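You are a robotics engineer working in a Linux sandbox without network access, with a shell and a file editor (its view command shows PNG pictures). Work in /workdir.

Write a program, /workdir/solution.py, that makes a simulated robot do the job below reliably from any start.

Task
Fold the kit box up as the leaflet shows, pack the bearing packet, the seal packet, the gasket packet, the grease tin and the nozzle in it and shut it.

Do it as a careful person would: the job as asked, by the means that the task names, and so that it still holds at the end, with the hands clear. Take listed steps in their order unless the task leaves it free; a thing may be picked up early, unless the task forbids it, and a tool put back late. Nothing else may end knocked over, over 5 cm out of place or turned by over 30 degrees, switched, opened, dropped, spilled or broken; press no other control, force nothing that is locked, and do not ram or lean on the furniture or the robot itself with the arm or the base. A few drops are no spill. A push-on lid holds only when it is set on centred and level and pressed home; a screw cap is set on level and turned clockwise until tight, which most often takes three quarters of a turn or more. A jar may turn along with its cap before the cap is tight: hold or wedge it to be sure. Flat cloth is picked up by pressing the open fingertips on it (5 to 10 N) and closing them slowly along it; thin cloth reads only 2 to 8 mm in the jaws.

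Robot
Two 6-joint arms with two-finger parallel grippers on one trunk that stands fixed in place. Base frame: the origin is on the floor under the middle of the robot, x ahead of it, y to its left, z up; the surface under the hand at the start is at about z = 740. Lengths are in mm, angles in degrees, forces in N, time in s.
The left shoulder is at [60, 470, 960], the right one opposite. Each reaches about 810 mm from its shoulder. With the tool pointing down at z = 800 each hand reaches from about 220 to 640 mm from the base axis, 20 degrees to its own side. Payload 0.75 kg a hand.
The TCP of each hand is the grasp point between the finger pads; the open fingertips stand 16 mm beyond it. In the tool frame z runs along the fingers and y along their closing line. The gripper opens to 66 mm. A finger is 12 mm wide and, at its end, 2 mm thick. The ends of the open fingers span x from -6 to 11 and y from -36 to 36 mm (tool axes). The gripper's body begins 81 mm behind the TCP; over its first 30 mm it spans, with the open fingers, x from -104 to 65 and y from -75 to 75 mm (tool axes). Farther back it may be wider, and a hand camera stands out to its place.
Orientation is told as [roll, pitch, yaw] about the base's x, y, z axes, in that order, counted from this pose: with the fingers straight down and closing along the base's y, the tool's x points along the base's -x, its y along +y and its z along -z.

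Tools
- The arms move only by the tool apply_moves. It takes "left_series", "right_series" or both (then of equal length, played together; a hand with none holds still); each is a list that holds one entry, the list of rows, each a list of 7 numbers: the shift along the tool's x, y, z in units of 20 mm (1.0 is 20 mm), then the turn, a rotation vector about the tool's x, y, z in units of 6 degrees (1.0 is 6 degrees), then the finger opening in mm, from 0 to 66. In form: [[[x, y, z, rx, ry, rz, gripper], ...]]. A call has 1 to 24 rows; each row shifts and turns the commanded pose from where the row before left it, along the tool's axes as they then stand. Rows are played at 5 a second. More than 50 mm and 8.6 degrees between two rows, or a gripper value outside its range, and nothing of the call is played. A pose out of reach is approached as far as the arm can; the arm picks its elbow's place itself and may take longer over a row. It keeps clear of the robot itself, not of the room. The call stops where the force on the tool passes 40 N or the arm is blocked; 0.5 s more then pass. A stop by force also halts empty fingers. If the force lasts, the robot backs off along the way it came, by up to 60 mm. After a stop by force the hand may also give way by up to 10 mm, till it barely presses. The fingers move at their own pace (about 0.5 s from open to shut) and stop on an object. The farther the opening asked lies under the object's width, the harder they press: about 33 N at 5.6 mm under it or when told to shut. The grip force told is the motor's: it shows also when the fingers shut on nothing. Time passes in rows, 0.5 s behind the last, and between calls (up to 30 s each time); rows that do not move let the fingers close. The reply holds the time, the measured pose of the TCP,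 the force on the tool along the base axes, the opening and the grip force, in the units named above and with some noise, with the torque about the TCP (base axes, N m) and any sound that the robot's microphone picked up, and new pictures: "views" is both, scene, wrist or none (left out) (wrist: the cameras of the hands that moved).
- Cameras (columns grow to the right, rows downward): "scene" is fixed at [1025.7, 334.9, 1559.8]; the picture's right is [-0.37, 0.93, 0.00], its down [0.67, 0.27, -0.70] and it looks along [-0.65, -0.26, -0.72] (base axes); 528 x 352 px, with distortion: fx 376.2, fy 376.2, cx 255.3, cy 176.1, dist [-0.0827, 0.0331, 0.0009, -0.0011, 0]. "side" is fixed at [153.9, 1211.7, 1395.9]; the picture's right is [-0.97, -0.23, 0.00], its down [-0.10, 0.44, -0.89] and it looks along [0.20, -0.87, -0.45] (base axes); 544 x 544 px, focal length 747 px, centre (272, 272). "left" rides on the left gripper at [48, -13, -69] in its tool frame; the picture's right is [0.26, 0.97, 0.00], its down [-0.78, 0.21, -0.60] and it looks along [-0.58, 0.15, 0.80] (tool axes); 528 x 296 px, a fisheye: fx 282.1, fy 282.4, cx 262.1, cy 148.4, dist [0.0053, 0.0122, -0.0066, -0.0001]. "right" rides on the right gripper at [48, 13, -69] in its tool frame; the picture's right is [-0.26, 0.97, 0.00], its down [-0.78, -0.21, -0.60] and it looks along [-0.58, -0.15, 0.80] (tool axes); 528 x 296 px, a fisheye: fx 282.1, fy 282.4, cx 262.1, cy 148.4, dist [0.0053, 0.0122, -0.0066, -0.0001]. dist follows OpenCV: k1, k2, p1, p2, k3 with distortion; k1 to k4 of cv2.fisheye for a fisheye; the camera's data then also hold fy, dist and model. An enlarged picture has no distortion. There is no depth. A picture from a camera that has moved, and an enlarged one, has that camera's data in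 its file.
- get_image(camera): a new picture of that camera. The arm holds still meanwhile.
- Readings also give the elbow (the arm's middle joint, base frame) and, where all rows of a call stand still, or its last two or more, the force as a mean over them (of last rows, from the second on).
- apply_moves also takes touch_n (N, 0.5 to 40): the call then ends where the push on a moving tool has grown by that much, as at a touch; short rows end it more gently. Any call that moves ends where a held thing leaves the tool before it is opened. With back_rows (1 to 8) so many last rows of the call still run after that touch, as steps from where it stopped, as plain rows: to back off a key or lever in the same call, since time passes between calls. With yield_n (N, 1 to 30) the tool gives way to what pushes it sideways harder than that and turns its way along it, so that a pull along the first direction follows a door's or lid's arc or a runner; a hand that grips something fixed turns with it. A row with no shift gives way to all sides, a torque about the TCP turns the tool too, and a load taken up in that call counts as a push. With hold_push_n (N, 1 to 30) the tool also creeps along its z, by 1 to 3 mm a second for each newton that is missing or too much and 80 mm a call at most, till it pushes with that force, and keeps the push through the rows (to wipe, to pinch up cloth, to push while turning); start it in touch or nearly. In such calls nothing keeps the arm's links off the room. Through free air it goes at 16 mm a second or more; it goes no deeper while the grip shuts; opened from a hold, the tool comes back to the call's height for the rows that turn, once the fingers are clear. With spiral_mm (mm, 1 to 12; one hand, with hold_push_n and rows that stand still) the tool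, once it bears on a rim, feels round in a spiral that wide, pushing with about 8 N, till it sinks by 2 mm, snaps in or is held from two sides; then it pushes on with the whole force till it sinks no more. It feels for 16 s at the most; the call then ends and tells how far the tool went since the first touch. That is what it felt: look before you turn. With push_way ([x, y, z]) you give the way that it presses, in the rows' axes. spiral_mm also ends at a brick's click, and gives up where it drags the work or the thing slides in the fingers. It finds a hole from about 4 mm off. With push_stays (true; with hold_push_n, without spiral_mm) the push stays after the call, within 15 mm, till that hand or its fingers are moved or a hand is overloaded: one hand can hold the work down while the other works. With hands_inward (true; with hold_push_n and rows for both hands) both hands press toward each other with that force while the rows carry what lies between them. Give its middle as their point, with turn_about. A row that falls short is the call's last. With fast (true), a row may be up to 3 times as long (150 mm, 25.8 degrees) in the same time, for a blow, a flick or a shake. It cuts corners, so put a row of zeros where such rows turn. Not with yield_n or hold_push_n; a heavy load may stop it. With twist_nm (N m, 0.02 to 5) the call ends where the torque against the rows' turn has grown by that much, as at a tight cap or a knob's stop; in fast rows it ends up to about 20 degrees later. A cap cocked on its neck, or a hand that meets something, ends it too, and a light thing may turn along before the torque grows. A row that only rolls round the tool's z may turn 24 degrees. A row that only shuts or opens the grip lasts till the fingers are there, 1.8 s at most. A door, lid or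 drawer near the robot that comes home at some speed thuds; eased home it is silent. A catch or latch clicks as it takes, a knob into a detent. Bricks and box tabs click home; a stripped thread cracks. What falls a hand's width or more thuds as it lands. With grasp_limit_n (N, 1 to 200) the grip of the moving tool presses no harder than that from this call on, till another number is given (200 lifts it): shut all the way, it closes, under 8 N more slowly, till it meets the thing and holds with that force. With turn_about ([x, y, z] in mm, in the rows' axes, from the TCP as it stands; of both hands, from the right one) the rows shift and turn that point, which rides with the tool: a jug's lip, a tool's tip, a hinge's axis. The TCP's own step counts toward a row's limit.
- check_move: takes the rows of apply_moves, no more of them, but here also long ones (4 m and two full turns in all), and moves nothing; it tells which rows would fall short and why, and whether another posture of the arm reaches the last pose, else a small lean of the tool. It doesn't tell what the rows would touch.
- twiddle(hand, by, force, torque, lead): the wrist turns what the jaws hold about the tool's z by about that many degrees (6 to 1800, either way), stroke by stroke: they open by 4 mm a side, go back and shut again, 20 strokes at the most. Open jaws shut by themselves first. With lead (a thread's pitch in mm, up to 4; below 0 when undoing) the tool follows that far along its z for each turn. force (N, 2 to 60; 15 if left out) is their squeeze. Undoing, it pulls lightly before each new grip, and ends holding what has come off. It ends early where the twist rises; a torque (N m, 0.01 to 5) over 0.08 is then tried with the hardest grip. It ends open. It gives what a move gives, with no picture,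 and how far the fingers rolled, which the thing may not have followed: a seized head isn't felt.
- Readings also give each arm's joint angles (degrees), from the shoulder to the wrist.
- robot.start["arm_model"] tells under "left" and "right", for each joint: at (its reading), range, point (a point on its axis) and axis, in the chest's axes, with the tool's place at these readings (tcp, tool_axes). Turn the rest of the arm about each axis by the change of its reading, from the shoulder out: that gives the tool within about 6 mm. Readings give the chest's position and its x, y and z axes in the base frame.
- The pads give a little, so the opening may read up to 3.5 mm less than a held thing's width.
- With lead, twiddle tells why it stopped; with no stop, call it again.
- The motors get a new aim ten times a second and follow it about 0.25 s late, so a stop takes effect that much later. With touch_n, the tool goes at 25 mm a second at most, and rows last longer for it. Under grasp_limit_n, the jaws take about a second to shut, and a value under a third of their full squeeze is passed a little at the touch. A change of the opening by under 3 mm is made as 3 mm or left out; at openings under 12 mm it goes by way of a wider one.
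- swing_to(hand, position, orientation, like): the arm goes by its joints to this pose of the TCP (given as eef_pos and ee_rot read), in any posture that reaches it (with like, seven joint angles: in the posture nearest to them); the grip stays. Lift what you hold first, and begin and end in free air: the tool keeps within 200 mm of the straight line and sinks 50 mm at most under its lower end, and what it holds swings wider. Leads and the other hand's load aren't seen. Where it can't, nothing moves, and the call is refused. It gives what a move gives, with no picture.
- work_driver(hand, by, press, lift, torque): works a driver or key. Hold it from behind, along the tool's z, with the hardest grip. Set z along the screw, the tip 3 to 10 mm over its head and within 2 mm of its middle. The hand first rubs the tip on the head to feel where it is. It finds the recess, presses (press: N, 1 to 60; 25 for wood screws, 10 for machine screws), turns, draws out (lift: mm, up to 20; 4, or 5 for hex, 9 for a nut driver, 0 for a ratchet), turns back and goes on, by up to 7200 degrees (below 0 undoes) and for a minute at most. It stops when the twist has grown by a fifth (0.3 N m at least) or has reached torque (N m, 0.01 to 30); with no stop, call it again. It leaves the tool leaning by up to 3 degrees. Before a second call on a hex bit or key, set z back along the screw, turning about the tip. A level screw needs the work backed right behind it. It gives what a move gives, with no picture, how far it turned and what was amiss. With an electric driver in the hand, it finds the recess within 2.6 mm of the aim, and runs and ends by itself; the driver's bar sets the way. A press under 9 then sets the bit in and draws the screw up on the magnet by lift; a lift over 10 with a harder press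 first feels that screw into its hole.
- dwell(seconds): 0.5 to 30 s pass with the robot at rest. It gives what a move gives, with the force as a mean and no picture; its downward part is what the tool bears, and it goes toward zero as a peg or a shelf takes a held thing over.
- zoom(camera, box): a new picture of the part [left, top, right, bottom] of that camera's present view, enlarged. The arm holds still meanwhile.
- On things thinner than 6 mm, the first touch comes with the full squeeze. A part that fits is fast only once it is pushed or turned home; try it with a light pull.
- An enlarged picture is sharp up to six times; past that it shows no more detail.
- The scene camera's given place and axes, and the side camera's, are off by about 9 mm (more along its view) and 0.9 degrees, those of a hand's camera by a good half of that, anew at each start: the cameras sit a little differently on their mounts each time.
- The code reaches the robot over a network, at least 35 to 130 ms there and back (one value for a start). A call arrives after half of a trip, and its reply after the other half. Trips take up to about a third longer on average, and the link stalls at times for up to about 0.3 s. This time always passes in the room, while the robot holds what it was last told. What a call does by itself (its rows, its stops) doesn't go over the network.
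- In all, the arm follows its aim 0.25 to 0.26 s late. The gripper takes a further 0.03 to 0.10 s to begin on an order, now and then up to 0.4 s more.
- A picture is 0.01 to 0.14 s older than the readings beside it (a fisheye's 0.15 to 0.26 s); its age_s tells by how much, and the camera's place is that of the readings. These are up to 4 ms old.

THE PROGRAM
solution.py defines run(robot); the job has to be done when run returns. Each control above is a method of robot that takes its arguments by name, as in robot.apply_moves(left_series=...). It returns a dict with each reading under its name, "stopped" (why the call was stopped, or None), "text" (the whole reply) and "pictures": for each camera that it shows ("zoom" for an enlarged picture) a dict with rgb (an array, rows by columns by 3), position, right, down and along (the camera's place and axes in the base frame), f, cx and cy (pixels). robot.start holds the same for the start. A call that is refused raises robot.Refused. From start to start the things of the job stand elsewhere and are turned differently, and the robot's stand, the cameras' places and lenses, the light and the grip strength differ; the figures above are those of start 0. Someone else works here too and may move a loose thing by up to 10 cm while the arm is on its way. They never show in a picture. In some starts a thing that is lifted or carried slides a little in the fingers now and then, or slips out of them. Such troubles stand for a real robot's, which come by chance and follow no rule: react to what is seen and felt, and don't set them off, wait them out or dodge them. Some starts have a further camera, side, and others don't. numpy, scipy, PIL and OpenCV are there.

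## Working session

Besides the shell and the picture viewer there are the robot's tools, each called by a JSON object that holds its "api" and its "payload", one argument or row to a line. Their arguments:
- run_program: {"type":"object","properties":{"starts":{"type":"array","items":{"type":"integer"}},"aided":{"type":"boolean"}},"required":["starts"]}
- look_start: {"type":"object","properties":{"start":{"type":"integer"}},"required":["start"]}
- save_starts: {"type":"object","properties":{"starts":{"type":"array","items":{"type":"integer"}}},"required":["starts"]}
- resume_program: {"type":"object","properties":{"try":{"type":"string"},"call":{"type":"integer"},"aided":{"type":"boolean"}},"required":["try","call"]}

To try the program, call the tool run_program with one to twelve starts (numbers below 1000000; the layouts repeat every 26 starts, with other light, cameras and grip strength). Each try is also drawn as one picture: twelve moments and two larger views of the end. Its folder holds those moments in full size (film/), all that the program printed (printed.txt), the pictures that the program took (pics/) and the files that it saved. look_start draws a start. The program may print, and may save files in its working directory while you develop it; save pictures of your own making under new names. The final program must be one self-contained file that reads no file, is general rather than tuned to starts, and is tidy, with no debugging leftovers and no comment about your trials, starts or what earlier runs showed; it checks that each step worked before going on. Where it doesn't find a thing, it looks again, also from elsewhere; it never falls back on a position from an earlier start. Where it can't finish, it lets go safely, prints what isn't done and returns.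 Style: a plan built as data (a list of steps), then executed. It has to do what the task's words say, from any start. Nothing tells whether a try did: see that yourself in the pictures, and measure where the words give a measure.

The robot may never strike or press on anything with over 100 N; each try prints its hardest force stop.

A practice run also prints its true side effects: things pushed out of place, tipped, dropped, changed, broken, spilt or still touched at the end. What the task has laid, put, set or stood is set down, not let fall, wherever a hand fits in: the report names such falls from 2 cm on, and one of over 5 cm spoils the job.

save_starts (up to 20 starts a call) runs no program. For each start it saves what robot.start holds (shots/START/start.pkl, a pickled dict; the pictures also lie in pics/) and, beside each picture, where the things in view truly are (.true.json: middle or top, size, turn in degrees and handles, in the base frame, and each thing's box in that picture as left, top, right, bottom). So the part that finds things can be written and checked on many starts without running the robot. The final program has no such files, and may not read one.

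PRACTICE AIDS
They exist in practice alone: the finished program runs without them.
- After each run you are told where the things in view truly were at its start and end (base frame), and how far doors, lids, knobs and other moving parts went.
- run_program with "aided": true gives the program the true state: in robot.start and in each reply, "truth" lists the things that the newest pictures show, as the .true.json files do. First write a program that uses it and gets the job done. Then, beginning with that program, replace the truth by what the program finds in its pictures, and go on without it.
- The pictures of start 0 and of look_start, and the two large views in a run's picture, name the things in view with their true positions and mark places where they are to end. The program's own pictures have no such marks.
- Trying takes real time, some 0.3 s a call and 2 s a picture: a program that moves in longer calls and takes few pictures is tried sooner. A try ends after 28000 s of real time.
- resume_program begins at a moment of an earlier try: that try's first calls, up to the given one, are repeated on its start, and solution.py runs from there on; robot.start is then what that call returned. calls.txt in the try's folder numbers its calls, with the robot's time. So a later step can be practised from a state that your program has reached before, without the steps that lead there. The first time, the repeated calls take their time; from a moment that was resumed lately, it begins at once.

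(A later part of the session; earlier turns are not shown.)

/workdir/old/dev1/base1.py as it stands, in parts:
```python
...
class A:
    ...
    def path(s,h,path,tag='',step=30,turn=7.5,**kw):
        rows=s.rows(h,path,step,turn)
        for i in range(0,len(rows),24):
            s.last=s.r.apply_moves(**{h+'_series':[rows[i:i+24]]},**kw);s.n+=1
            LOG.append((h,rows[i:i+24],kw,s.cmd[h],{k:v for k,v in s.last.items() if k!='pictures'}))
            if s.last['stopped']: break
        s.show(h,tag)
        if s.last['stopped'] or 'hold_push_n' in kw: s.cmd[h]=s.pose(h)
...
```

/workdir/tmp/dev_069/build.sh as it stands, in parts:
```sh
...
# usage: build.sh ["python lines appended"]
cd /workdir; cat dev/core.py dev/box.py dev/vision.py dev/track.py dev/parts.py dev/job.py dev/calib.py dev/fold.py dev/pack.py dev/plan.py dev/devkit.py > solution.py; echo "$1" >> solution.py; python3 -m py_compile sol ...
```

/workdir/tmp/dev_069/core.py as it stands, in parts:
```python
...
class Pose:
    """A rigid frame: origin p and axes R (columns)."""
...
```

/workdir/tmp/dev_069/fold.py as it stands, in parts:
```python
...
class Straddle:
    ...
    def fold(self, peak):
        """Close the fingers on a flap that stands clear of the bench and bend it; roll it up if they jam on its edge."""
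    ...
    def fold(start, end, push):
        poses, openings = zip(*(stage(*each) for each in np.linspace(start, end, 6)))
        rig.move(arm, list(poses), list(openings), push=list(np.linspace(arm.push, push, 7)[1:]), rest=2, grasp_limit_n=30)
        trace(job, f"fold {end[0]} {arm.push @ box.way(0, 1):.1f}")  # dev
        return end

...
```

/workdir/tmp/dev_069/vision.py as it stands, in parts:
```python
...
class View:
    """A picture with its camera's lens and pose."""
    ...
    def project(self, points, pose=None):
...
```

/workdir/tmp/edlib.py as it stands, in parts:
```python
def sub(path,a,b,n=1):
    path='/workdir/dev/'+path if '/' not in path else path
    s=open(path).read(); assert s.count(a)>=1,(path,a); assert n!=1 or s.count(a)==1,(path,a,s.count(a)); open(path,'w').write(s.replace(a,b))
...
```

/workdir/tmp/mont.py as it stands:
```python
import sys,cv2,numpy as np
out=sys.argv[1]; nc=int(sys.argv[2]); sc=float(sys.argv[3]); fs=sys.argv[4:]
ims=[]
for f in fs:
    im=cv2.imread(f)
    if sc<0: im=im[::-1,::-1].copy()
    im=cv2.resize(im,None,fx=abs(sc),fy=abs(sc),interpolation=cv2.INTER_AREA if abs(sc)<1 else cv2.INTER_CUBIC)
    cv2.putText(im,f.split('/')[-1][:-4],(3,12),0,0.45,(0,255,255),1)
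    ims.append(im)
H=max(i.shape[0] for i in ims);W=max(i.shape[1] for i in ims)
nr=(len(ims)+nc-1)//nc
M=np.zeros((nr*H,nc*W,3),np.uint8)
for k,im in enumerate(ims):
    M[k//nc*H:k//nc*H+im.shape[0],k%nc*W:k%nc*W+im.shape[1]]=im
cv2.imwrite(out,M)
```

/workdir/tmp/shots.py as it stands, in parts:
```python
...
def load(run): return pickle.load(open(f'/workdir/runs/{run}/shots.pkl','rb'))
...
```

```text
truly, at the start (base frame, mm): kit box middle [444.0, 106.0, 741.0], turned 168.0 degrees; bearing packet middle [448.0, 350.0, 754.0], turned -176.0 degrees; kit box inside top [444.0, 104.0, 743.0], turned 168.0 degrees; seal packet middle [533.0, 371.0, 753.0], turned 99.0 degrees; gasket packet middle [637.0, 247.0, 749.0], turned 86.0 degrees; grease tin middle [495.0, -290.0, 751.0], turned 5.0 degrees; nozzle middle [573.0, -237.0, 755.0], turned -132.0 degrees; kit box inner wall middle [476.0, 261.0, 741.0], turned to 0.0 degrees (shut 90.0, open 0.0); kit box wall top middle [471.0, 235.0, 741.0], turned to -0.0 degrees (shut 90.0, open 0.0); kit box front wall middle [466.0, 209.0, 741.0], turned to -0.0 degrees (shut 90.0, open 0.0); kit box right front ear middle [358.0, 233.0, 741.0], turned to -0.0 degrees (shut 90.0, open 0.0); kit box right lid wing middle [304.0, -78.0, 741.0], turned to 0.0 degrees (shut 90.0, open 0.0); kit box lid middle [403.0, -95.0, 741.0], turned to -0.0 degrees (shut 90.0, open 0.0); kit box left front ear middle [574.0, 189.0, 741.0], turned to -0.0 degrees (shut 90.0, open 0.0); kit box lid flap middle [384.0, -189.0, 741.0], turned to 0.0 degrees (shut 90.0, open 0.0); kit box right back ear middle [316.0, 25.0, 741.0], turned to 0.0 degrees (shut 90.0, open 0.0)
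truly, at the end (base frame, mm): kit box middle [401.0, 14.0, 742.0], turned 178.0 degrees; bearing packet middle [448.0, 350.0, 754.0], turned -176.0 degrees; kit box inside top [401.0, 12.0, 743.0], turned 178.0 degrees; seal packet middle [533.0, 371.0, 753.0], turned 99.0 degrees; gasket packet middle [637.0, 247.0, 749.0], turned 86.0 degrees; grease tin middle [556.0, -352.0, 751.0], turned 5.0 degrees; nozzle middle [479.0, -416.0, 755.0], turned -153.0 degrees; kit box right front ear middle [295.0, 126.0, 742.0], turned to 0.0 degrees (shut 90.0, open 0.0); kit box inner wall middle [407.0, 172.0, 742.0], turned to -0.0 degrees (shut 90.0, open 0.0); kit box lid flap middle [389.0, -287.0, 742.0], turned to 0.0 degrees (shut 90.0, open 0.0); kit box wall top middle [406.0, 146.0, 742.0], turned to -0.0 degrees (shut 90.0, open 0.0); kit box front wall middle [405.0, 119.0, 742.0], turned to 0.0 degrees (shut 90.0, open 0.0); kit box right lid wing middle [292.0, -190.0, 742.0], turned to 0.1 degrees (shut 90.0, open 0.0); kit box right side middle [291.0, 18.0, 742.0], turned to 0.0 degrees (shut 90.0, open 0.0); kit box lid middle [392.0, -191.0, 741.0], turned to 0.0 degrees (shut 90.0, open 0.0); kit box left front ear middle [515.0, 117.0, 742.0], turned to 0.0 degrees (shut 90.0, open 0.0)
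truly, parts that move: kit box inner wall turns from 90 (shut) to 0 (open) degrees: 0 at the start, 0 to 0 on the way, -0 at the end; kit box wall top turns from 90 (shut) to 0 (open) degrees: -0 at the start, -0 to -0 on the way, -0 at the end; kit box front wall turns from 90 (shut) to 0 (open) degrees: -0 at the start, -0 to -0 on the way, 0 at the end; kit box right front ear turns from 90 (shut) to 0 (open) degrees: -0 at the start, -0 to -0 on the way, 0 at the end; kit box right lid wing turns from 90 (shut) to 0 (open) degrees: 0 at the start, 0 to 0.1 on the way, 0.1 at the end; kit box lid turns from 90 (shut) to 0 (open) degrees: -0 at the start, -0 to -0 on the way, 0 at the end; kit box left front ear turns from 90 (shut) to 0 (open) degrees: -0 at the start, -0 to -0 on the way, 0 at the end; kit box lid flap turns from 90 (shut) to 0 (open) degrees: 0 at the start, 0 to 0 on the way, 0 at the end
EXCEPTION

start 20: the program ran to its end; ended at 315 s after 166 calls; force stops 0; side effects: none; picture: runs/069_start20/film.png
truly, at the start (base frame, mm): kit box middle [389.0, 91.0, 741.0], turned -170.0 degrees; bearing packet middle [332.0, 443.0, 754.0], turned -170.0 degrees; kit box inside top [389.0, 89.0, 743.0], turned -170.0 degrees; seal packet middle [441.0, 527.0, 753.0], turned 83.0 degrees; gasket packet middle [515.0, 318.0, 749.0], turned -88.0 degrees; grease tin middle [500.0, -297.0, 751.0], turned 159.0 degrees; nozzle middle [331.0, -239.0, 755.0], turned -1.0 degrees; kit box inner wall middle [360.0, 247.0, 741.0], turned to 0.0 degrees (shut 90.0, open 0.0); kit box wall top middle [365.0, 221.0, 741.0], turned to -0.0 degrees (shut 90.0, open 0.0); kit box right back ear middle [300.0, -32.0, 741.0], turned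 to 0.0 degrees (shut 90.0, open 0.0); kit box front wall middle [370.0, 194.0, 741.0], turned to -0.0 degrees (shut 90.0, open 0.0); kit box right side middle [281.0, 71.0, 741.0], turned to 0.0 degrees (shut 90.0, open 0.0); kit box right front ear middle [261.0, 176.0, 741.0], turned to -0.0 degrees (shut 90.0, open 0.0); kit box right lid wing middle [328.0, -132.0, 741.0], turned to 0.0 degrees (shut 90.0, open 0.0); kit box back wall middle [408.0, -13.0, 741.0], turned to -0.0 degrees (shut 90.0, open 0.0); kit box left front ear middle [478.0, 216.0, 741.0], turned to -0.0 degrees (shut 90.0, open 0.0)
truly, at the end (base frame, mm): kit box middle [392.0, 4.0, 742.0], turned -178.0 degrees; bearing packet middle [332.0, 443.0, 754.0], turned -170.0 degrees; kit box inside top [392.0, 2.0, 743.0], turned -178.0 degrees; seal packet middle [441.0, 527.0, 753.0], turned 83.0 degrees; gasket packet middle [515.0, 318.0, 749.0], turned -88.0 degrees; grease tin middle [539.0, -360.0, 751.0], turned 147.0 degrees; nozzle middle [336.0, -423.0, 755.0], turned -31.0 degrees; kit box inner wall middle [385.0, 162.0, 742.0], turned to -0.0 degrees (shut 90.0, open 0.0); kit box wall top middle [386.0, 136.0, 742.0], turned to -0.0 degrees (shut 90.0, open 0.0); kit box left front ear middle [497.0, 116.0, 742.0], turned to 0.0 degrees (shut 90.0, open 0.0); kit box front wall middle [387.0, 109.0, 742.0], turned to 0.0 degrees (shut 90.0, open 0.0); kit box right front ear middle [277.0, 106.0, 742.0], turned to 0.0 degrees (shut 90.0, open 0.0); kit box left side middle [502.0, 8.0, 742.0], turned to 0.0 degrees (shut 90.0, open 0.0); kit box lid flap middle [404.0, -297.0, 742.0], turned to 0.0 degrees (shut 90.0, open 0.0); kit box right lid wing middle [301.0, -209.0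, 742.0], turned to 0.0 degrees (shut 90.0, open 0.0); kit box right side middle [281.0, -1.0, 742.0], turned to 0.0 degrees (shut 90.0, open 0.0)
truly, parts that move: kit box inner wall turns from 90 (shut) to 0 (open) degrees: 0 at the start, 0 to 0 on the way, -0 at the end; kit box wall top turns from 90 (shut) to 0 (open) degrees: -0 at the start, -0 to -0 on the way, -0 at the end; kit box right back ear turns from 90 (shut) to 0 (open) degrees: 0 at the start, 0 to 0 on the way, 0 at the end; kit box front wall turns from 90 (shut) to 0 (open) degrees: -0 at the start, -0 to -0 on the way, 0 at the end; kit box right side turns from 90 (shut) to 0 (open) degrees: 0 at the start, 0 to 0 on the way, 0 at the end; kit box right front ear turns from 90 (shut) to 0 (open) degrees: -0 at the start, -0 to -0 on the way, 0 at the end; kit box right lid wing turns from 90 (shut) to 0 (open) degrees: 0 at the start, 0 to 0 on the way, 0 at the end; kit box back wall turns from 90 (shut) to 0 (open) degrees: -0 at the start, -0 to -0 on the way, -0 at the end
clear the working place: the grease tin has slipped from the fingers
EXCEPTION

start 21: the program ran to its end; ended at 377 s after 184 calls; force stops 0; side effects: none; picture: runs/069_start21/film.png
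truly, at the start (base frame, mm): kit box middle [406.0, 25.0, 741.0], turned 143.0 degrees; bearing packet middle [356.0, 310.0, 754.0], turned -100.0 degrees; kit box inside top [405.0, 24.0, 743.0], turned 143.0 degrees; seal packet middle [592.0, 371.0, 753.0], turned 72.0 degrees; gasket packet middle [528.0, 269.0, 749.0], turned 14.0 degrees; grease tin middle [344.0, -320.0, 751.0], turned 123.0 degrees; nozzle middle [483.0, -403.0, 755.0], turned -178.0 degrees; kit box right front ear middle [383.0, 177.0, 741.0], turned to -0.0 degrees (shut 90.0, open 0.0); kit box inner wall middle [502.0, 151.0, 741.0], turned to 0.0 degrees (shut 90.0, open 0.0); kit box wall top middle [486.0, 130.0, 741.0], turned to -0.0 degrees (shut 90.0, open 0.0); kit box front wall middle [470.0, 109.0, 741.0], turned to -0.0 degrees (shut 90.0, open 0.0); kit box right side middle [318.0, 92.0, 741.0], turned to 0.0 degrees (shut 90.0, open 0.0); kit box lid middle [281.0, -138.0, 741.0], turned to -0.0 degrees (shut 90.0, open 0.0); kit box back wall middle [342.0, -59.0, 741.0], turned to -0.0 degrees (shut 90.0, open 0.0); kit box right lid wing middle [200.0, -80.0, 741.0], turned to 0.0 degrees (shut 90.0, open 0.0); kit box right back ear middle [255.0, 8.0, 741.0], turned to 0.0 degrees (shut 90.0, open 0.0)
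truly, at the end (base frame, mm): kit box middle [395.0, -1.0, 742.0], turned 177.0 degrees; bearing packet middle [356.0, 310.0, 754.0], turned -100.0 degrees; kit box inside top [395.0, -2.0, 743.0], turned 177.0 degrees; seal packet middle [592.0, 371.0, 753.0], turned 72.0 degrees; gasket packet middle [467.0, 301.0, 749.0], turned -27.0 degrees; grease tin middle [348.0, -420.0, 751.0], turned 103.0 degrees; nozzle middle [451.0, -437.0, 755.0], turned 172.0 degrees; kit box inner wall middle [402.0, 158.0, 742.0], turned to -0.0 degrees (shut 90.0, open 0.0); kit box wall top middle [401.0, 131.0, 742.0], turned to -0.0 degrees (shut 90.0, open 0.0); kit box front wall middle [400.0, 105.0, 742.0], turned to 0.0 degrees (shut 90.0, open 0.0); kit box left front ear middle [510.0, 102.0, 742.0], turned to 0.0 degrees (shut 90.0, open 0.0); kit box right front ear middle [290.0, 112.0, 742.0], turned to 0.0 degrees (shut 90.0, open 0.0); kit box left side middle [505.0, -6.0, 742.0], turned to 0.0 degrees (shut 90.0, open 0.0); kit box lid flap middle [381.0, -301.0, 742.0], turned to 0.0 degrees (shut 90.0, open 0.0); kit box right side middle [285.0, 5.0, 742.0], turned to 0.0 degrees (shut 90.0, open 0.0); kit box right lid wing middle [285.0, -204.0, 742.0], turned to 0.1 degrees (shut 90.0, open 0.0)
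truly, parts that move: kit box right front ear turns from 90 (shut) to 0 (open) degrees: -0 at the start, -0 to -0 on the way, 0 at the end; kit box inner wall turns from 90 (shut) to 0 (open) degrees: 0 at the start, 0 to 0 on the way, -0 at the end; kit box wall top turns from 90 (shut) to 0 (open) degrees: -0 at the start, -0 to -0 on the way, -0 at the end; kit box front wall turns from 90 (shut) to 0 (open) degrees: -0 at the start, -0 to -0 on the way, 0 at the end; kit box right side turns from 90 (shut) to 0 (open) degrees: 0 at the start, 0 to 0 on the way, 0 at the end; kit box lid turns from 90 (shut) to 0 (open) degrees: -0 at the start, -0 to -0 on the way, 0 at the end; kit box back wall turns from 90 (shut) to 0 (open) degrees: -0 at the start, -0 to -0 on the way, -0 at the end; kit box right lid wing turns from 90 (shut) to 0 (open) degrees: 0 at the start, 0 to 0.1 on the way, 0.1 at the end
EXCEPTION

start 22: the program ran to its end; ended at 307 s after 149 calls; force stops 0; side effects: none; picture: runs/069_start22/film.png
truly, at the start (base frame, mm): kit box middle [448.0, 67.0, 741.0], turned -169.0 degrees; bearing packet middle [353.0, 448.0, 754.0], turned 58.0 degrees; kit box inside top [449.0, 65.0, 743.0], turned -169.0 degrees; seal packet middle [424.0, 388.0, 753.0], turned -174.0 degrees; gasket packet middle [325.0, 352.0, 749.0], turned 92.0 degrees; grease tin middle [377.0, -294.0, 751.0], turned 174.0 degrees; nozzle middle [483.0, -348.0, 755.0], turned -120.0 degrees; kit box inner wall middle [417.0, 222.0, 741.0], turned to 0.0 degrees (shut 90.0, open 0.0); kit box wall top middle [423.0, 196.0, 741.0], turned to -0.0 degrees (shut 90.0, open 0.0); kit box right back ear middle [361.0, -58.0, 741.0], turned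 to 0.0 degrees (shut 90.0, open 0.0); kit box right side middle [340.0, 45.0, 741.0], turned to 0.0 degrees (shut 90.0, open 0.0); kit box right front ear middle [320.0, 151.0, 741.0], turned to -0.0 degrees (shut 90.0, open 0.0); kit box front wall middle [428.0, 170.0, 741.0], turned to -0.0 degrees (shut 90.0, open 0.0); kit box right lid wing middle [391.0, -157.0, 741.0], turned to 0.0 degrees (shut 90.0, open 0.0); kit box back wall middle [469.0, -37.0, 741.0], turned to -0.0 degrees (shut 90.0, open 0.0); kit box left front ear middle [535.0, 193.0, 741.0], turned to -0.0 degrees (shut 90.0, open 0.0)
truly, at the end (base frame, mm): kit box middle [448.0, 67.0, 741.0], turned -169.0 degrees; bearing packet middle [353.0, 448.0, 754.0], turned 58.0 degrees; kit box inside top [449.0, 65.0, 743.0], turned -169.0 degrees; seal packet middle [424.0, 388.0, 753.0], turned -174.0 degrees; gasket packet middle [325.0, 352.0, 749.0], turned 92.0 degrees; grease tin middle [377.0, -294.0, 751.0], turned 174.0 degrees; nozzle middle [483.0, -348.0, 755.0], turned -120.0 degrees; kit box inner wall middle [417.0, 222.0, 741.0], turned to 0.0 degrees (shut 90.0, open 0.0); kit box wall top middle [423.0, 196.0, 741.0], turned to -0.0 degrees (shut 90.0, open 0.0); kit box right front ear middle [320.0, 151.0, 741.0], turned to -0.0 degrees (shut 90.0, open 0.0); kit box right lid wing middle [391.0, -157.0, 741.0], turned to 0.0 degrees (shut 90.0, open 0.0); kit box front wall middle [428.0, 170.0, 741.0], turned to -0.0 degrees (shut 90.0, open 0.0); kit box lid flap middle [507.0, -228.0, 741.0], turned to 0.0 degrees (shut 90.0, open 0.0); kit box left front ear middle [535.0, 193.0, 741.0], turned to -0.0 degrees (shut 90.0, open 0.0); kit box lid middle [488.0, -135.0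, 741.0], turned to 0.0 degrees (shut 90.0, open 0.0); kit box right back ear middle [361.0, -58.0, 741.0], turned to 0.0 degrees (shut 90.0, open 0.0)
truly, parts that move: kit box inner wall turns from 90 (shut) to 0 (open) degrees: 0 at the start, 0 to 0 on the way, 0 at the end; kit box wall top turns from 90 (shut) to 0 (open) degrees: -0 at the start, -0 to -0 on the way, -0 at the end; kit box right back ear turns from 90 (shut) to 0 (open) degrees: 0 at the start, 0 to 0 on the way, 0 at the end; kit box right side turns from 90 (shut) to 0 (open) degrees: 0 at the start, 0 to 0 on the way, 0 at the end; kit box right front ear turns from 90 (shut) to 0 (open) degrees: -0 at the start, -0 to -0 on the way, -0 at the end; kit box front wall turns from 90 (shut) to 0 (open) degrees: -0 at the start, -0 to -0 on the way, -0 at the end; kit box right lid wing turns from 90 (shut) to 0 (open) degrees: 0 at the start, 0 to 0 on the way, 0 at the end; kit box back wall turns from 90 (shut) to 0 (open) degrees: -0 at the start, -0 to -0 on the way, -0 at the end
find the parts: the bearing packet isn't to be seen
find the parts: the bearing packet isn't to be seen
find the parts: the bearing packet isn't to be seen
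find the parts: the bearing packet isn't to be seen
Not done: find the parts; clear the working place; slide the blank there; fold the near side up; crease the far side; fold the far side up; stand the near side upright again; fold the front ears in; fold the back ears in; crease the inner wall; crease the wall top; fold the front wall up; fold the wall top and the inner wall down till the tabs click; crease the lid flap; crease the near wing; crease the far wing; fold the back wall up; pack the bearing packet; pack the seal packet; pack the gasket packet; pack the grease tin; pack the nozzle; shut the lid; take the hands clear

start 23: the program ran to its end; ended at 266 s after 145 calls; force stops 0; side effects: none; picture: runs/069_start23/film.png
truly, at the start (base frame, mm): kit box middle [425.0, 76.0, 741.0], turned -177.0 degrees; bearing packet middle [579.0, 450.0, 754.0], turned 116.0 degrees; kit box inside top [425.0, 74.0, 743.0], turned -177.0 degrees; seal packet middle [313.0, 428.0, 753.0], turned 69.0 degrees; gasket packet middle [511.0, 373.0, 749.0], turned -63.0 degrees; grease tin middle [365.0, -310.0, 751.0], turned 154.0 degrees; nozzle middle [512.0, -375.0, 755.0], turned -13.0 degrees; kit box right back ear middle [321.0, -34.0, 741.0], turned to 0.0 degrees (shut 90.0, open 0.0); kit box back wall middle [431.0, -29.0, 741.0], turned to -0.0 degrees (shut 90.0, open 0.0); kit box right lid wing middle [336.0, -137.0, 741.0], turned to 0.0 degrees (shut 90.0, open 0.0); kit box lid middle [436.0, -129.0, 741.0], turned to 0.0 degrees (shut 90.0, open 0.0); kit box right side middle [315.0, 70.0, 741.0], turned to 0.0 degrees (shut 90.0, open 0.0); kit box inner wall middle [417.0, 234.0, 741.0], turned to 0.0 degrees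 (shut 90.0, open 0.0); kit box left back ear middle [540.0, -23.0, 741.0], turned to 0.0 degrees (shut 90.0, open 0.0); kit box lid flap middle [441.0, -225.0, 741.0], turned to 0.0 degrees (shut 90.0, open 0.0); kit box wall top middle [419.0, 208.0, 741.0], turned to -0.0 degrees (shut 90.0, open 0.0)
truly, at the end (base frame, mm): kit box middle [398.0, 8.0, 742.0], turned -179.0 degrees; bearing packet middle [579.0, 450.0, 754.0], turned 116.0 degrees; kit box inside top [398.0, 6.0, 743.0], turned -179.0 degrees; seal packet middle [313.0, 428.0, 753.0], turned 69.0 degrees; gasket packet middle [511.0, 373.0, 749.0], turned -63.0 degrees; grease tin middle [372.0, -419.0, 751.0], turned 134.0 degrees; nozzle middle [510.0, -416.0, 755.0], turned -24.0 degrees; kit box inner wall middle [396.0, 166.0, 742.0], turned to 0.0 degrees (shut 90.0, open 0.0); kit box wall top middle [397.0, 140.0, 742.0], turned to 0.0 degrees (shut 90.0, open 0.0); kit box front wall middle [397.0, 113.0, 742.0], turned to 0.0 degrees (shut 90.0, open 0.0); kit box left front ear middle [507.0, 116.0, 742.0], turned to 0.0 degrees (shut 90.0, open 0.0); kit box right front ear middle [287.0, 114.0, 742.0], turned to 0.0 degrees (shut 90.0, open 0.0); kit box left side middle [508.0, 9.0, 742.0], turned to 0.0 degrees (shut 90.0, open 0.0); kit box lid flap middle [402.0, -293.0, 742.0], turned to 0.0 degrees (shut 90.0, open 0.0); kit box right side middle [288.0, 6.0, 742.0], turned to 0.0 degrees (shut 90.0, open 0.0); kit box right lid wing middle [301.0, -202.0, 742.0], turned to 0.0 degrees (shut 90.0, open 0.0)
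truly, parts that move: kit box right back ear turns from 90 (shut) to 0 (open) degrees: 0 at the start, 0 to 0 on the way, 0 at the end; kit box back wall turns from 90 (shut) to 0 (open) degrees: -0 at the start, -0 to -0 on the way, -0 at the end; kit box right lid wing turns from 90 (shut) to 0 (open) degrees: 0 at the start, 0 to 0 on the way, 0 at the end; kit box lid turns from 90 (shut) to 0 (open) degrees: 0 at the start, 0 to 0 on the way, 0 at the end; kit box right side turns from 90 (shut) to 0 (open) degrees: 0 at the start, 0 to 0 on the way, 0 at the end; kit box inner wall turns from 90 (shut) to 0 (open) degrees: 0 at the start, 0 to 0 on the way, 0 at the end; kit box left back ear turns from 90 (shut) to 0 (open) degrees: 0 at the start, 0 to 0 on the way, 0 at the end; kit box lid flap turns from 90 (shut) to 0 (open) degrees: 0 at the start, 0 to 0 on the way, 0 at the end
EXCEPTION

start 25: the program ran to its end; ended at 192 s after 92 calls; force stops 0; side effects: none; picture: runs/069_start25/film.png
truly, at the start (base frame, mm): kit box middle [468.0, -27.0, 741.0], turned -168.0 degrees; bearing packet middle [588.0, 370.0, 754.0], turned -141.0 degrees; kit box inside top [468.0, -28.0, 743.0], turned -168.0 degrees; seal packet middle [657.0, 276.0, 753.0], turned 48.0 degrees; gasket packet middle [475.0, 310.0, 749.0], turned 113.0 degrees; grease tin middle [488.0, -467.0, 751.0], turned -60.0 degrees; nozzle middle [305.0, -510.0, 755.0], turned 40.0 degrees; kit box inner wall middle [435.0, 129.0, 741.0], turned to 0.0 degrees (shut 90.0, open 0.0); kit box wall top middle [440.0, 103.0, 741.0], turned to -0.0 degrees (shut 90.0, open 0.0); kit box front wall middle [446.0, 76.0, 741.0], turned to -0.0 degrees (shut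 90.0, open 0.0); kit box right front ear middle [338.0, 56.0, 741.0], turned to -0.0 degrees (shut 90.0, open 0.0); kit box right back ear middle [381.0, -152.0, 741.0], turned to 0.0 degrees (shut 90.0, open 0.0); kit box right side middle [360.0, -49.0, 741.0], turned to 0.0 degrees (shut 90.0, open 0.0); kit box left front ear middle [553.0, 101.0, 741.0], turned to -0.0 degrees (shut 90.0, open 0.0); kit box right lid wing middle [412.0, -251.0, 741.0], turned to 0.0 degrees (shut 90.0, open 0.0); kit box back wall middle [489.0, -130.0, 741.0], turned to -0.0 degrees (shut 90.0, open 0.0)
truly, at the end (base frame, mm): kit box middle [390.0, 1.0, 742.0], turned -177.0 degrees; bearing packet middle [588.0, 370.0, 754.0], turned -141.0 degrees; kit box inside top [390.0, -1.0, 743.0], turned -177.0 degrees; seal packet middle [657.0, 276.0, 753.0], turned 48.0 degrees; gasket packet middle [475.0, 310.0, 749.0], turned 113.0 degrees; grease tin middle [488.0, -467.0, 751.0], turned -60.0 degrees; nozzle middle [305.0, -510.0, 755.0], turned 40.0 degrees; kit box inner wall middle [383.0, 159.0, 742.0], turned to 0.0 degrees (shut 90.0, open 0.0); kit box left front ear middle [495.0, 113.0, 742.0], turned to 0.0 degrees (shut 90.0, open 0.0); kit box wall top middle [384.0, 133.0, 742.0], turned to 0.0 degrees (shut 90.0, open 0.0); kit box front wall middle [385.0, 106.0, 742.0], turned to 0.0 degrees (shut 90.0, open 0.0); kit box left side middle [500.0, 6.0, 742.0], turned to 0.0 degrees (shut 90.0, open 0.0); kit box right front ear middle [275.0, 103.0, 742.0], turned to 0.0 degrees (shut 90.0, open 0.0); kit box lid flap middle [404.0, -300.0, 742.0], turned to 0.0 degrees (shut 90.0, open 0.0); kit box right lid wing middle [300.0, -212.0, 742.0], turned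 to 0.1 degrees (shut 90.0, open 0.0); kit box right side middle [280.0, -4.0, 742.0], turned to 0.0 degrees (shut 90.0, open 0.0)
truly, parts that move: kit box inner wall turns from 90 (shut) to 0 (open) degrees: 0 at the start, 0 to 0 on the way, 0 at the end; kit box wall top turns from 90 (shut) to 0 (open) degrees: -0 at the start, -0 to -0 on the way, 0 at the end; kit box front wall turns from 90 (shut) to 0 (open) degrees: -0 at the start, -0 to -0 on the way, 0 at the end; kit box right front ear turns from 90 (shut) to 0 (open) degrees: -0 at the start, -0 to -0 on the way, 0 at the end; kit box right back ear turns from 90 (shut) to 0 (open) degrees: 0 at the start, 0 to 0 on the way, 0 at the end; kit box right side turns from 90 (shut) to 0 (open) degrees: 0 at the start, 0 to 0 on the way, 0 at the end; kit box left front ear turns from 90 (shut) to 0 (open) degrees: -0 at the start, -0 to -0 on the way, 0 at the end; kit box right lid wing turns from 90 (shut) to 0 (open) degrees: 0 at the start, 0 to 0.1 on the way, 0.1 at the end
EXCEPTION
```

```bash
cd /workdir; tail -22 runs/069_start25/log.txt | cut -c1-170; grep -E 'parts|TROUBLE' runs/069_start22/log.txt | cut -c1-220; grep -E 'parts|TROUBLE|took|set|carry|see' runs/069_start20/log.txt | cut -c1-200
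```

```text
   slide miss [2. 4.] [ 6. -1.]
77 look l [399  -2   5] e [1.1 0.1 0.1] 0.8 
   slide miss [-0.  1.] [3. 1.]
   slide miss [-0.  1.] [3. 1.]
91 look l [395   0   2] e [ 0.6  0.1 -0.2] 0.75 
== 5 @92 243s fold the near side up
Traceback (most recent call last):
  File "solution.py", line 2358, in run
    try: real_run(spy)
         ~~~~~~~~^^^^^
  File "solution.py", line 2272, in run
    if not attempt(job, *step):
           ~~~~~~~^^^^^^^^^^^^
  File "solution.py", line 2260, in attempt
    step(job, *arguments)
    ~~~~^^^^^^^^^^^^^^^^^
  File "solution.py", line 1406, in raise_flap
    job.expect({name: before + 15}, *[{name: 62}] * (before > 18))
                                     ~~~~~~~~~~~~~^~~~~~~~~~~~~~~
TypeError: can't multiply sequence by non-int of type 'numpy.bool'

END @92 243s cpu 15
== 2 @31 86s find the parts
54 parts bear None 0.60 ; seal [427 387] 0.93 [1 0]; gask [327 351] 0.90 [0 1]; grea [ 383 -294] 0.89 [-1  1]; nozz [ 485 -350] 0.80 [-5 -1];
TROUBLE 54 find the parts - the bearing packet isn't to be seen []
85 parts bear None 0.60 ; seal [428 387] 0.93 [2 0]; gask [328 352] 0.90 [1 2]; grea [ 383 -294] 0.88 [-1  1]; nozz [ 485 -350] 0.78 [-5 -1];
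TROUBLE 85 find the parts - the bearing packet isn't to be seen []
116 parts bear None 0.60 ; seal [428 387] 0.93 [2 0]; gask [328 352] 0.90 [1 2]; grea [ 383 -294] 0.89 [-1  1]; nozz [ 485 -351] 0.80 [-5 -2];
TROUBLE 116 find the parts - the bearing packet isn't to be seen []
147 parts bear None 0.60 ; seal [428 387] 0.94 [2 0]; gask [328 351] 0.90 [1 1]; grea [ 382 -294] 0.88 [-2  1]; nozz [ 485 -350] 0.80 [-5 -1];
TROUBLE 147 find the parts - the bearing packet isn't to be seen []
== 2 @32 95s find the parts
55 parts bear [341 443] 0.88 [5 0]; seal [445 526] 0.94 [ 1 -2]; gask [520 319] 0.91 [ 0 -1]; grea [ 506 -298] 0.90 [-5 -3]; nozz [ 337 -241] 0.73 [-4 -2];
58 see grea [ 507 -297    0] 0.94 [-4 -2]
60 see grea [ 508 -296    0] 0.92 [-3 -1]
   took grease tin 43.0 40.6 7.0 tilt 1
   carry 8 top 38 tilt 1
TROUBLE 70 clear the working place - the grease tin has slipped from the fingers ['set_aside:2149']
84 see grea [ 504 -308    0] 0.82 [-2 -1]
86 see grea [ 502 -308    0] 0.91 [-4 -1]
88 see grea [ 502 -308    0] 0.91 [-4 -1]
   took grease tin 43.0 41.3 6.9 tilt 0
   carry 7 top 38 tilt 0
   set grease tin [-2.2  0.1  1.3] 41.3 6.9
105 see nozz [ 339 -238    0] 0.86 [-2  1]
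107 see nozz [ 339 -238    0] 0.89 [-2  1]
   took nozzle 34.0 32.6 6.7 tilt 1
   carry 15 top 38 tilt 1
   set nozzle [5.9 0.9 1.3] 32.6 6.9
149 parts bear [340 443] 0.88 [4 0]; seal [446 527] 0.94 [ 2 -1]; gask [520 319] 0.91 [ 0 -1]; grea [ 545 -361] 0.87 [-6 -3]; nozz [ 345 -425] 0.77 [-3 -2];
```

```bash
cd /workdir; python3 - <<'EOF'
import sys; sys.path.insert(0,'tmp')
from edlib import *
sub('dev/fold.py','*[{name: 62}] * (before > 18))','*([{name: 62}] if before > 18 else []))')
EOF
cat dev/parts.py; ls runs/069_start22/pics | grep png | head -30 | tr '\n' ' '; cat tmp/shots.py | head -40
```

```text
# ---------------------------------------------------------------- finding the parts

def ring(radius, height):
    return [(radius * np.cos(a), radius * np.sin(a), height) for a in np.linspace(0, 2 * np.pi, 24, endpoint=False)]


def disc(radius):
    return cv2.getStructuringElement(cv2.MORPH_ELLIPSE, (2 * int(radius) + 1,) * 2)


def block(size):
    return [(x * size[0] / 2, y * size[1] / 2, z * size[2]) for x in (-1, 1) for y in (-1, 1) for z in (0, 1)]


class Part:
    """A thing to be packed: its size, its colour, its place in the box and where it was last seen (x, y, turn)."""

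    def __init__(self, name, size, colour, slot, tips, shape=None):
        self.name, self.size, self.colour, self.slot, self.tips = name, vec(*size), colour, slot, tips
        self.round = shape is not None
        self.shape = np.array(shape or block(size), float)
        self.outside = np.array(sum((ring(size[0] / 2, z) for z in (2, size[2])), []) if self.round else
                                [(a + b) / 2 for a in self.shape for b in self.shape])
        self.place, self.floor, self.lifted, self.fallen = None, 0.0, False, False

    def yaws(self):
        return [0] if self.round else np.arange(0, 90 if self.size[0] == self.size[1] else 180, 3.0)


def kit():
    return {part.name: part for part in [
        Part("bearing packet", (46, 46, 28), "yellow", (-48, 19), 7),
        Part("seal packet", (40, 40, 26), "blue", (6, 22), 7),
        Part("gasket packet", (36, 52, 18), "red", (54, 16), 4),
        Part("grease tin", (43, 43, 22), "green and white", (-33, -37), 6, ring(20.3, 22)),
        Part("nozzle", (34, 34, 30), "black", (28, -38), 2.5, ring(17, 0) + ring(17, 9) + ring(6, 30))]}


def colour_maps(rgb):
    """For each colour that matters, how far each pixel has it."""
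    smooth = cv2.GaussianBlur(rgb.astype("f4") / 255, (0, 0), 0.7)
    hue, strength, light = np.moveaxis(cv2.cvtColor(smooth, cv2.COLOR_RGB2HSV), -1, 0)
    lit = light > 0.1
    bench = (hue > 95) & (hue < 178) & (strength > 0.14) & lit
    card = (hue > 16) & (hue < 64) & (strength > 0.22) & (strength < np.where(hue > 43, 0.62, 0.85)) & lit
    usual = np.median(light[(bench | card) & (light > 0.25)]) if np.any((bench | card) & (light > 0.25)) else 0.5
    streaks = cv2.morphologyEx(smooth[..., 2], cv2.MORPH_TOPHAT, np.ones((9, 9), "u1")) / usual
    greenness = smooth[..., 1] / (smooth[..., 0] + smooth[..., 2] + 0.1)
    vivid = bench & (light > 0.6 * usual) & (greenness > 1.2 * np.median(np.r_[greenness[bench], 0.75]))
    maps = {"yellow": (hue > 43) & (hue < 72) & (strength > 0.62) & lit,
            "blue": (hue > 200) & (hue < 250) & (strength > 0.38) & lit,
            "red": ((hue > 340) | (hue < 12)) & (strength > 0.55) & lit,
            "black": (light < 0.62 * usual) & (strength * light < 0.075) & ~((bench | card) & (strength > 0.3)),
            "green and white": vivid | (streaks > 0.1) | ((strength < 0.17) & (light > usual)),
            "bench": bench, "card": card, "ground": bench | card, "thing": ~(bench | card), "seen": light >= 0}
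    maps["packet"] = maps["yellow"] | maps["blue"] | maps["red"]
    return {name: pixels.astype("f4") for name, pixels in maps.items()}


def finger_mask(pictures):
    """The pixels that the open fingers cover in all pictures of a hand's camera."""
    dark = (np.mean([colour_maps(rgb)["black"] for rgb in pictures], 0) > 0.7).astype("u1")
    return cv2.dilate(cv2.morphologyEx(dark, cv2.MORPH_OPEN, np.ones((5, 5), "u1")), np.ones((7, 7), "u1")).astype("f4")


class Survey(View):
    """A hand camera's picture, sorted by colour."""

    def __init__(self, picture, pose, fingers):
        super().__init__(picture, pose)
        self.maps = {name: pixels * (1 - fingers) for name, pixels in colour_maps(self.rgb).items()}

    def from_above(self, middle, reach, step, height, *colours):
        """These colours' maps, laid on a level square about 'middle'."""
        xs, ys = np.meshgrid(*[np.arange(-reach, reach + step / 2, step)] * 2, indexing="ij")
        pixels = self.project(np.dstack([xs + middle[0], ys + middle[1], xs * 0 + BENCH_Z + height]))
        return [sample(self.maps[colour], pixels, 0) for colour in colours]

    def match(self, part, near, reach, step, floor, yaws):
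        """For each turn and each place within 'reach' of a point, how well the part's outline fits there: 1 is perfect."""
        eye, half, level = self.pose.p, int(54 / step), floor + part.shape[:, 2].mean()
        own, body, ground, seen, packet = self.from_above(near, reach + 54, step, level, part.colour, "thing", "ground", "seen", "packet")
        if part.round:
            own = body = cv2.morphologyEx(own, cv2.MORPH_CLOSE, disc(8 / step)) - 2 * packet
        for yaw in yaws:
            corners = on_bench(*near, yaw)(part.shape + floor * EZ)
            corners = eye + (corners - eye) * (eye[2] - BENCH_Z - level) / (eye[2] - corners[:, 2:])
            hull = cv2.convexHull(np.round(((corners[:, 1::-1] - near[::-1]) / step + half) * 8).astype("i4"))
            inside = cv2.fillConvexPoly(np.zeros((2 * half + 1,) * 2, "u1"), hull, 1, shift=3)
            rim = cv2.dilate(inside, disc(7 / step)) - inside
            filled, coloured, spilt, clear, around = (
                cv2.matchTemplate(image, (mask / mask.sum()).astype("f4"), cv2.TM_CCORR)
                for image, mask in ((body, inside), (own, inside), (body, rim), (ground, rim), (seen, rim)))
            yield ((filled - (1.4 if part.round else 0.7) * np.abs(spilt)) * np.clip(coloured / 0.3, 0, 1) * np.clip(clear / (0.6 * around + 0.01), 0, 1)
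                   * np.clip(around * 5 - 3, 0, 1))

    def fit_part(self, part, near, floor):
        scores = np.array(list(self.match(part, near, 16, 1.0, floor, part.yaws())))
        k, i, j = np.unravel_index(np.argmax(scores), scores.shape)
        return scores.max(), np.r_[near + (i - 16, j - 16), part.yaws()[k]]

    def find_part(self, part, middle, reach, floor=0.0):
        """How well the part fits at the best place within 'reach' of a point, and that place."""
        step, found = 2.0, [(0.0, None)]
        votes = next(self.match(part, middle[:2], reach, step, floor, [0]))
        for _ in range(3):
            i, j = np.unravel_index(np.argmax(votes), votes.shape)
            if votes[i, j] > 0.2:
                found.append(self.fit_part(part, middle[:2] + vec(i, j) * step - reach, floor))
            cv2.circle(votes, (int(j), int(i)), 20, 0, -1)
        score, place = max(found, key=lambda entry: entry[0])
        return self.fit_part(part, place[:2], floor) if score > 0.4 else (score, place)
000_left.png 000_right.png 000_scene.png 000_side.png 003_scene.png 004_side.png 006_left.png 009_left.png 011_left.png 014_left.png 016_left.png 019_left.png 023_right.png 026_right.png 028_right.png 031_right.png 033_right.png 036_right.png 041_left.png 044_left.png 046_left.png 049_left.png 053_left.png 057_right.png 060_right.png 062_right.png 065_right.png 069_right.png 074_left.png 078_left.png import pickle,glob,sys,os,importlib.util,numpy as np,cv2
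sp=importlib.util.spec_from_file_location('S','/workdir/solution.py');S=importlib.util.module_from_spec(sp);os.chdir('/tmp');sp.loader.exec_module(S);os.chdir('/workdir')
def load(run): return pickle.load(open(f'/workdir/runs/{run}/shots.pkl','rb'))
def mont(ims,out,n=3):
    h=max(i.shape[0] for i in ims);w=max(i.shape[1] for i in ims)
    M=np.zeros((h*((len(ims)+n-1)//n),w*n,3),'u1')
    for k,i in enumerate(ims): M[k//n*h:k//n*h+i.shape[0],k%n*w:k%n*w+i.shape[1]]=i
    cv2.imwrite(out,M[...,::-1])
def draw(sight,box,pose,sc=1):
    im=cv2.resize(sight.rgb,None,fx=sc,fy=sc,interpolation=cv2.INTER_CUBIC)
    _,_,px,n,bare=sight.edges(S.stacked(box),pose)
    for p,b in zip(px,bare): cv2.circle(im,tuple(np.round(((p+.5)*sc-.5)*8).astype(int)),6,(255,0,0) if b else (0,80,255),-1,cv2.LINE_AA,3)
    return im
def truth_angles(tr,flip=1): return {S.own_name(t['name'][8:],flip):t['now'] for t in tr if 'now' in t}
def truth_place(tr,gauge):
    t={t['name']:t for t in tr}['kit box'];b=gauge*S.on_bench(t['centre'][0],t['centre'][1],t['yaw']+180)
    return S.vec(b.p[0],b.p[1],np.degrees(np.arctan2(b.R[1,0],b.R[0,0])))
AB={n:''.join(w[0] for w in n.split()).upper() for n in S.FLAPS};AB.update({'front wall':'FW','far wing':'Fw','near wing':'Nw','lid':'LID'})
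```

```bash
cd /workdir; cd runs/069_start22/pics; python3 /workdir/tmp/mont.py /workdir/tmp/m.png 3 1 041_left.png 044_left.png 046_left.png 049_left.png 053_left.png 000_scene.png
```

```text
(no output)
```

View /workdir/tmp/m.png

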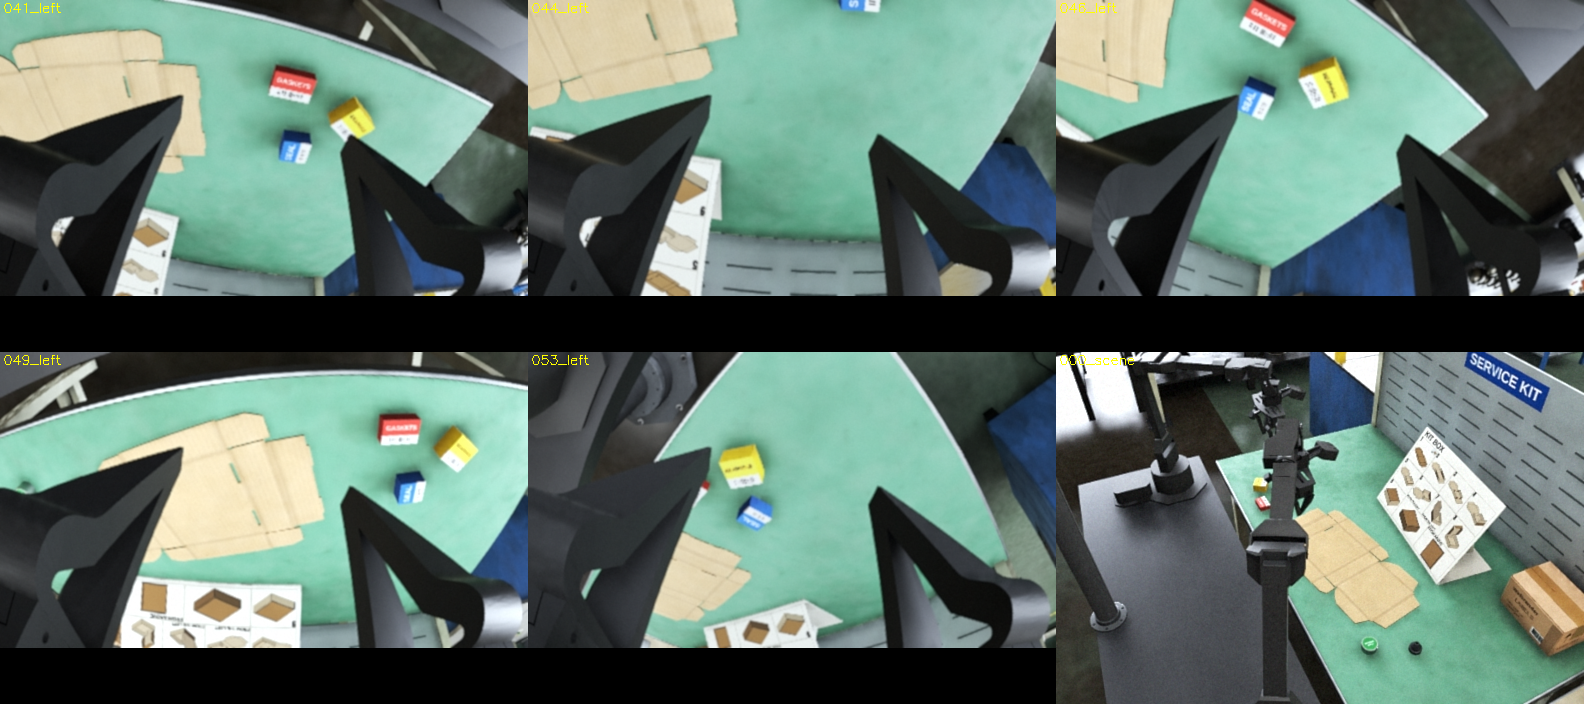

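```bash
cd /workdir; cat > tmp/hsv.py <<'EOF'
import sys; sys.path.insert(0,'tmp')
from shots import *
import glob
runs=sorted(glob.glob('runs/069_*'))+sorted(glob.glob('runs/06[1-4]_*'))
seen=set()
for r in runs:
    st=r.split('start')[1]
    if st in seen or not os.path.exists(r+'/shots.pkl'): continue
    seen.add(st)
    sh=[s for s in load(r[5:]) if s[0]!='look' and 32<s[0]<56]
    out={}
    for n,arm,pic,png,(p,R),known in sh:
        rgb=cv2.imdecode(png,1); v=S.View(dict(pic,rgb=rgb),S.Pose(p,R))
        hsv=cv2.cvtColor(cv2.GaussianBlur(rgb.astype('f4')/255,(0,0),.7),cv2.COLOR_RGB2HSV)
        for name,key in(('bearing packet','Y'),('seal packet','B'),('gasket packet','R'),('kit box','card')):
            if name not in known or arm!='left': continue
            t=known[name]; c=np.array(t['centre'],float); c[2]=2*c[2]-740
            pts=np.array([c+(dx,dy,0) for dx in range(-14,15,4) for dy in range(-14,15,4)])
            px=v.project(pts)
            if px.min()<2 or px[:,0].max()>525 or px[:,1].max()>293: continue
            h=hsv[px[:,1].round().astype(int),px[:,0].round().astype(int)]
            if np.median(h[:,2])<0.25: continue
            h=h[np.argsort(-h[:,1])[:32]] if key!='card' else h
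            if key=='R': h[:,0]=(h[:,0]+180)%360-180
            out.setdefault(key,[]).append(np.median(h,0))
    print(st.rjust(2),*[f"{k} h{np.median([a[0] for a in v]):4.0f} s{np.min([a[1] for a in v]):.2f}-{np.max([a[1] for a in v]):.2f} v{np.median([a[2] for a in v]):.2f} |" for k,v in sorted(out.items())])
EOF
python3 tmp/hsv.py
```

```text
11 B h 214 s0.45-0.62 v0.69 | R h   7 s0.38-0.58 v0.87 | Y h  55 s0.74-0.76 v0.96 | card h  40 s0.38-0.39 v0.87 |
14 B h 216 s0.36-0.43 v0.76 | R h   4 s0.48-0.56 v0.80 | Y h  54 s0.74-0.77 v0.89 | card h  39 s0.37-0.39 v0.76 |
16 B h 216 s0.46-0.69 v0.84 | R h   5 s0.47-0.73 v0.88 | Y h  60 s0.54-0.72 v0.99 | card h  42 s0.34-0.41 v0.96 |
18 B h 212 s0.47-0.70 v0.94 | R h   2 s0.46-0.57 v0.94 | Y h  60 s0.15-0.65 v0.96 | card h  41 s0.23-0.27 v0.92 |
19 B h 214 s0.29-0.44 v0.79 | R h   8 s0.59-0.71 v0.91 | Y h  50 s0.80-0.84 v0.98 | card h  35 s0.47-0.49 v0.92 |
20 B h 211 s0.50-0.67 v0.85 | R h   3 s0.39-0.47 v0.82 | Y h  60 s0.63-0.69 v0.86 | card h  44 s0.23-0.25 v0.85 |
21 B h 216 s0.43-0.63 v0.82 | R h   5 s0.43-0.68 v0.93 | Y h  59 s0.71-0.74 v0.99 | card h  38 s0.39-0.39 v0.94 |
22 B h 210 s0.47-0.60 v0.96 | R h   3 s0.49-0.62 v0.94 | Y h  60 s0.51-0.59 v0.94 | card h  43 s0.20-0.21 v0.91 |
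23 B h 213 s0.51-0.64 v0.81 | R h   6 s0.48-0.65 v0.90 | Y h  53 s0.73-0.78 v0.95 | card h  37 s0.38-0.39 v0.89 |
25 B h 217 s0.20-0.53 v0.89 | R h   6 s0.50-0.69 v0.95 | Y h  59 s0.72-0.78 v1.00 | card h  36 s0.38-0.41 v0.97 |
 6 B h 213 s0.42-0.63 v0.88 | R h   2 s0.50-0.60 v0.89 | Y h  59 s0.63-0.65 v0.93 | card h  38 s0.25-0.27 v0.86 |
 8 B h 210 s0.54-0.59 v0.93 | R h   4 s0.48-0.58 v0.90 | Y h  59 s0.62-0.69 v0.96 | card h  41 s0.27-0.27 v0.88 |
 0 B h 214 s0.43-0.56 v0.70 | R h 145 s0.31-0.40 v0.59 | Y h  55 s0.76-0.77 v0.87 | card h  41 s0.36-0.37 v0.71 |
 1 B h 215 s0.52-0.69 v0.83 | R h   3 s0.45-0.66 v0.85 | Y h  55 s0.75-0.79 v0.94 | card h  40 s0.30-0.33 v0.89 |
10 B h 216 s0.43-0.56 v0.90 | R h   4 s0.57-0.68 v0.88 | Y h  60 s0.69-0.72 v1.00 | card h  41 s0.35-0.38 v0.92 |
15 B h 212 s0.35-0.49 v0.79 | R h   7 s0.53-0.72 v0.88 | Y h  55 s0.69-0.74 v0.90 | card h  38 s0.42-0.45 v0.84 |
 2 B h 215 s0.48-0.68 v0.82 | R h   4 s0.59-0.68 v0.93 | Y h  55 s0.69-0.75 v0.97 | card h  37 s0.38-0.40 v0.93 |
 5 B h 213 s0.47-0.62 v0.74 | R h   4 s0.52-0.64 v0.86 | Y h  58 s0.64-0.79 v0.93 | card h  43 s0.31-0.34 v0.83 |
17 B h 211 s0.06-0.51 v0.92 | R h  11 s0.38-0.62 v0.92 | Y h  59 s0.65-0.70 v1.00 | card h  42 s0.36-0.36 v0.98 |
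24 B h 217 s0.54-0.62 v0.72 | R h   4 s0.57-0.71 v0.73 | Y h  56 s0.73-0.79 v0.82 | card h  42 s0.39-0.41 v0.73 |
 7 B h 208 s0.46-0.61 v0.65 | R h   4 s0.40-0.66 v0.87 | Y h  55 s0.15-0.79 v0.98 | card h  36 s0.37-0.39 v0.87 |
12 B h 214 s0.50-0.64 v0.93 | R h   6 s0.46-0.67 v0.94 | Y h  60 s0.74-0.78 v1.00 | card h  40 s0.40-0.43 v1.00 |
13 B h 216 s0.46-0.66 v0.78 | R h   7 s0.60-0.73 v0.77 | Y h  55 s0.75-0.77 v0.93 | card h  42 s0.44-0.44 v0.78 |
 3 B h 216 s0.46-0.57 v0.87 | R h   4 s0.48-0.64 v0.87 | Y h  54 s0.77-0.80 v0.96 | card h  38 s0.36-0.39 v0.87 |
 4 B h 214 s0.37-0.62 v0.85 | R h   3 s0.64-0.66 v0.86 | Y h  55 s0.74-0.76 v0.98 | card h  40 s0.34-0.38 v0.89 |
 9 B h 217 s0.51-0.69 v0.83 | R h   7 s0.54-0.65 v0.94 | Y h  53 s0.76-0.80 v0.98 | card h  39 s0.46-0.47 v0.86 |
```

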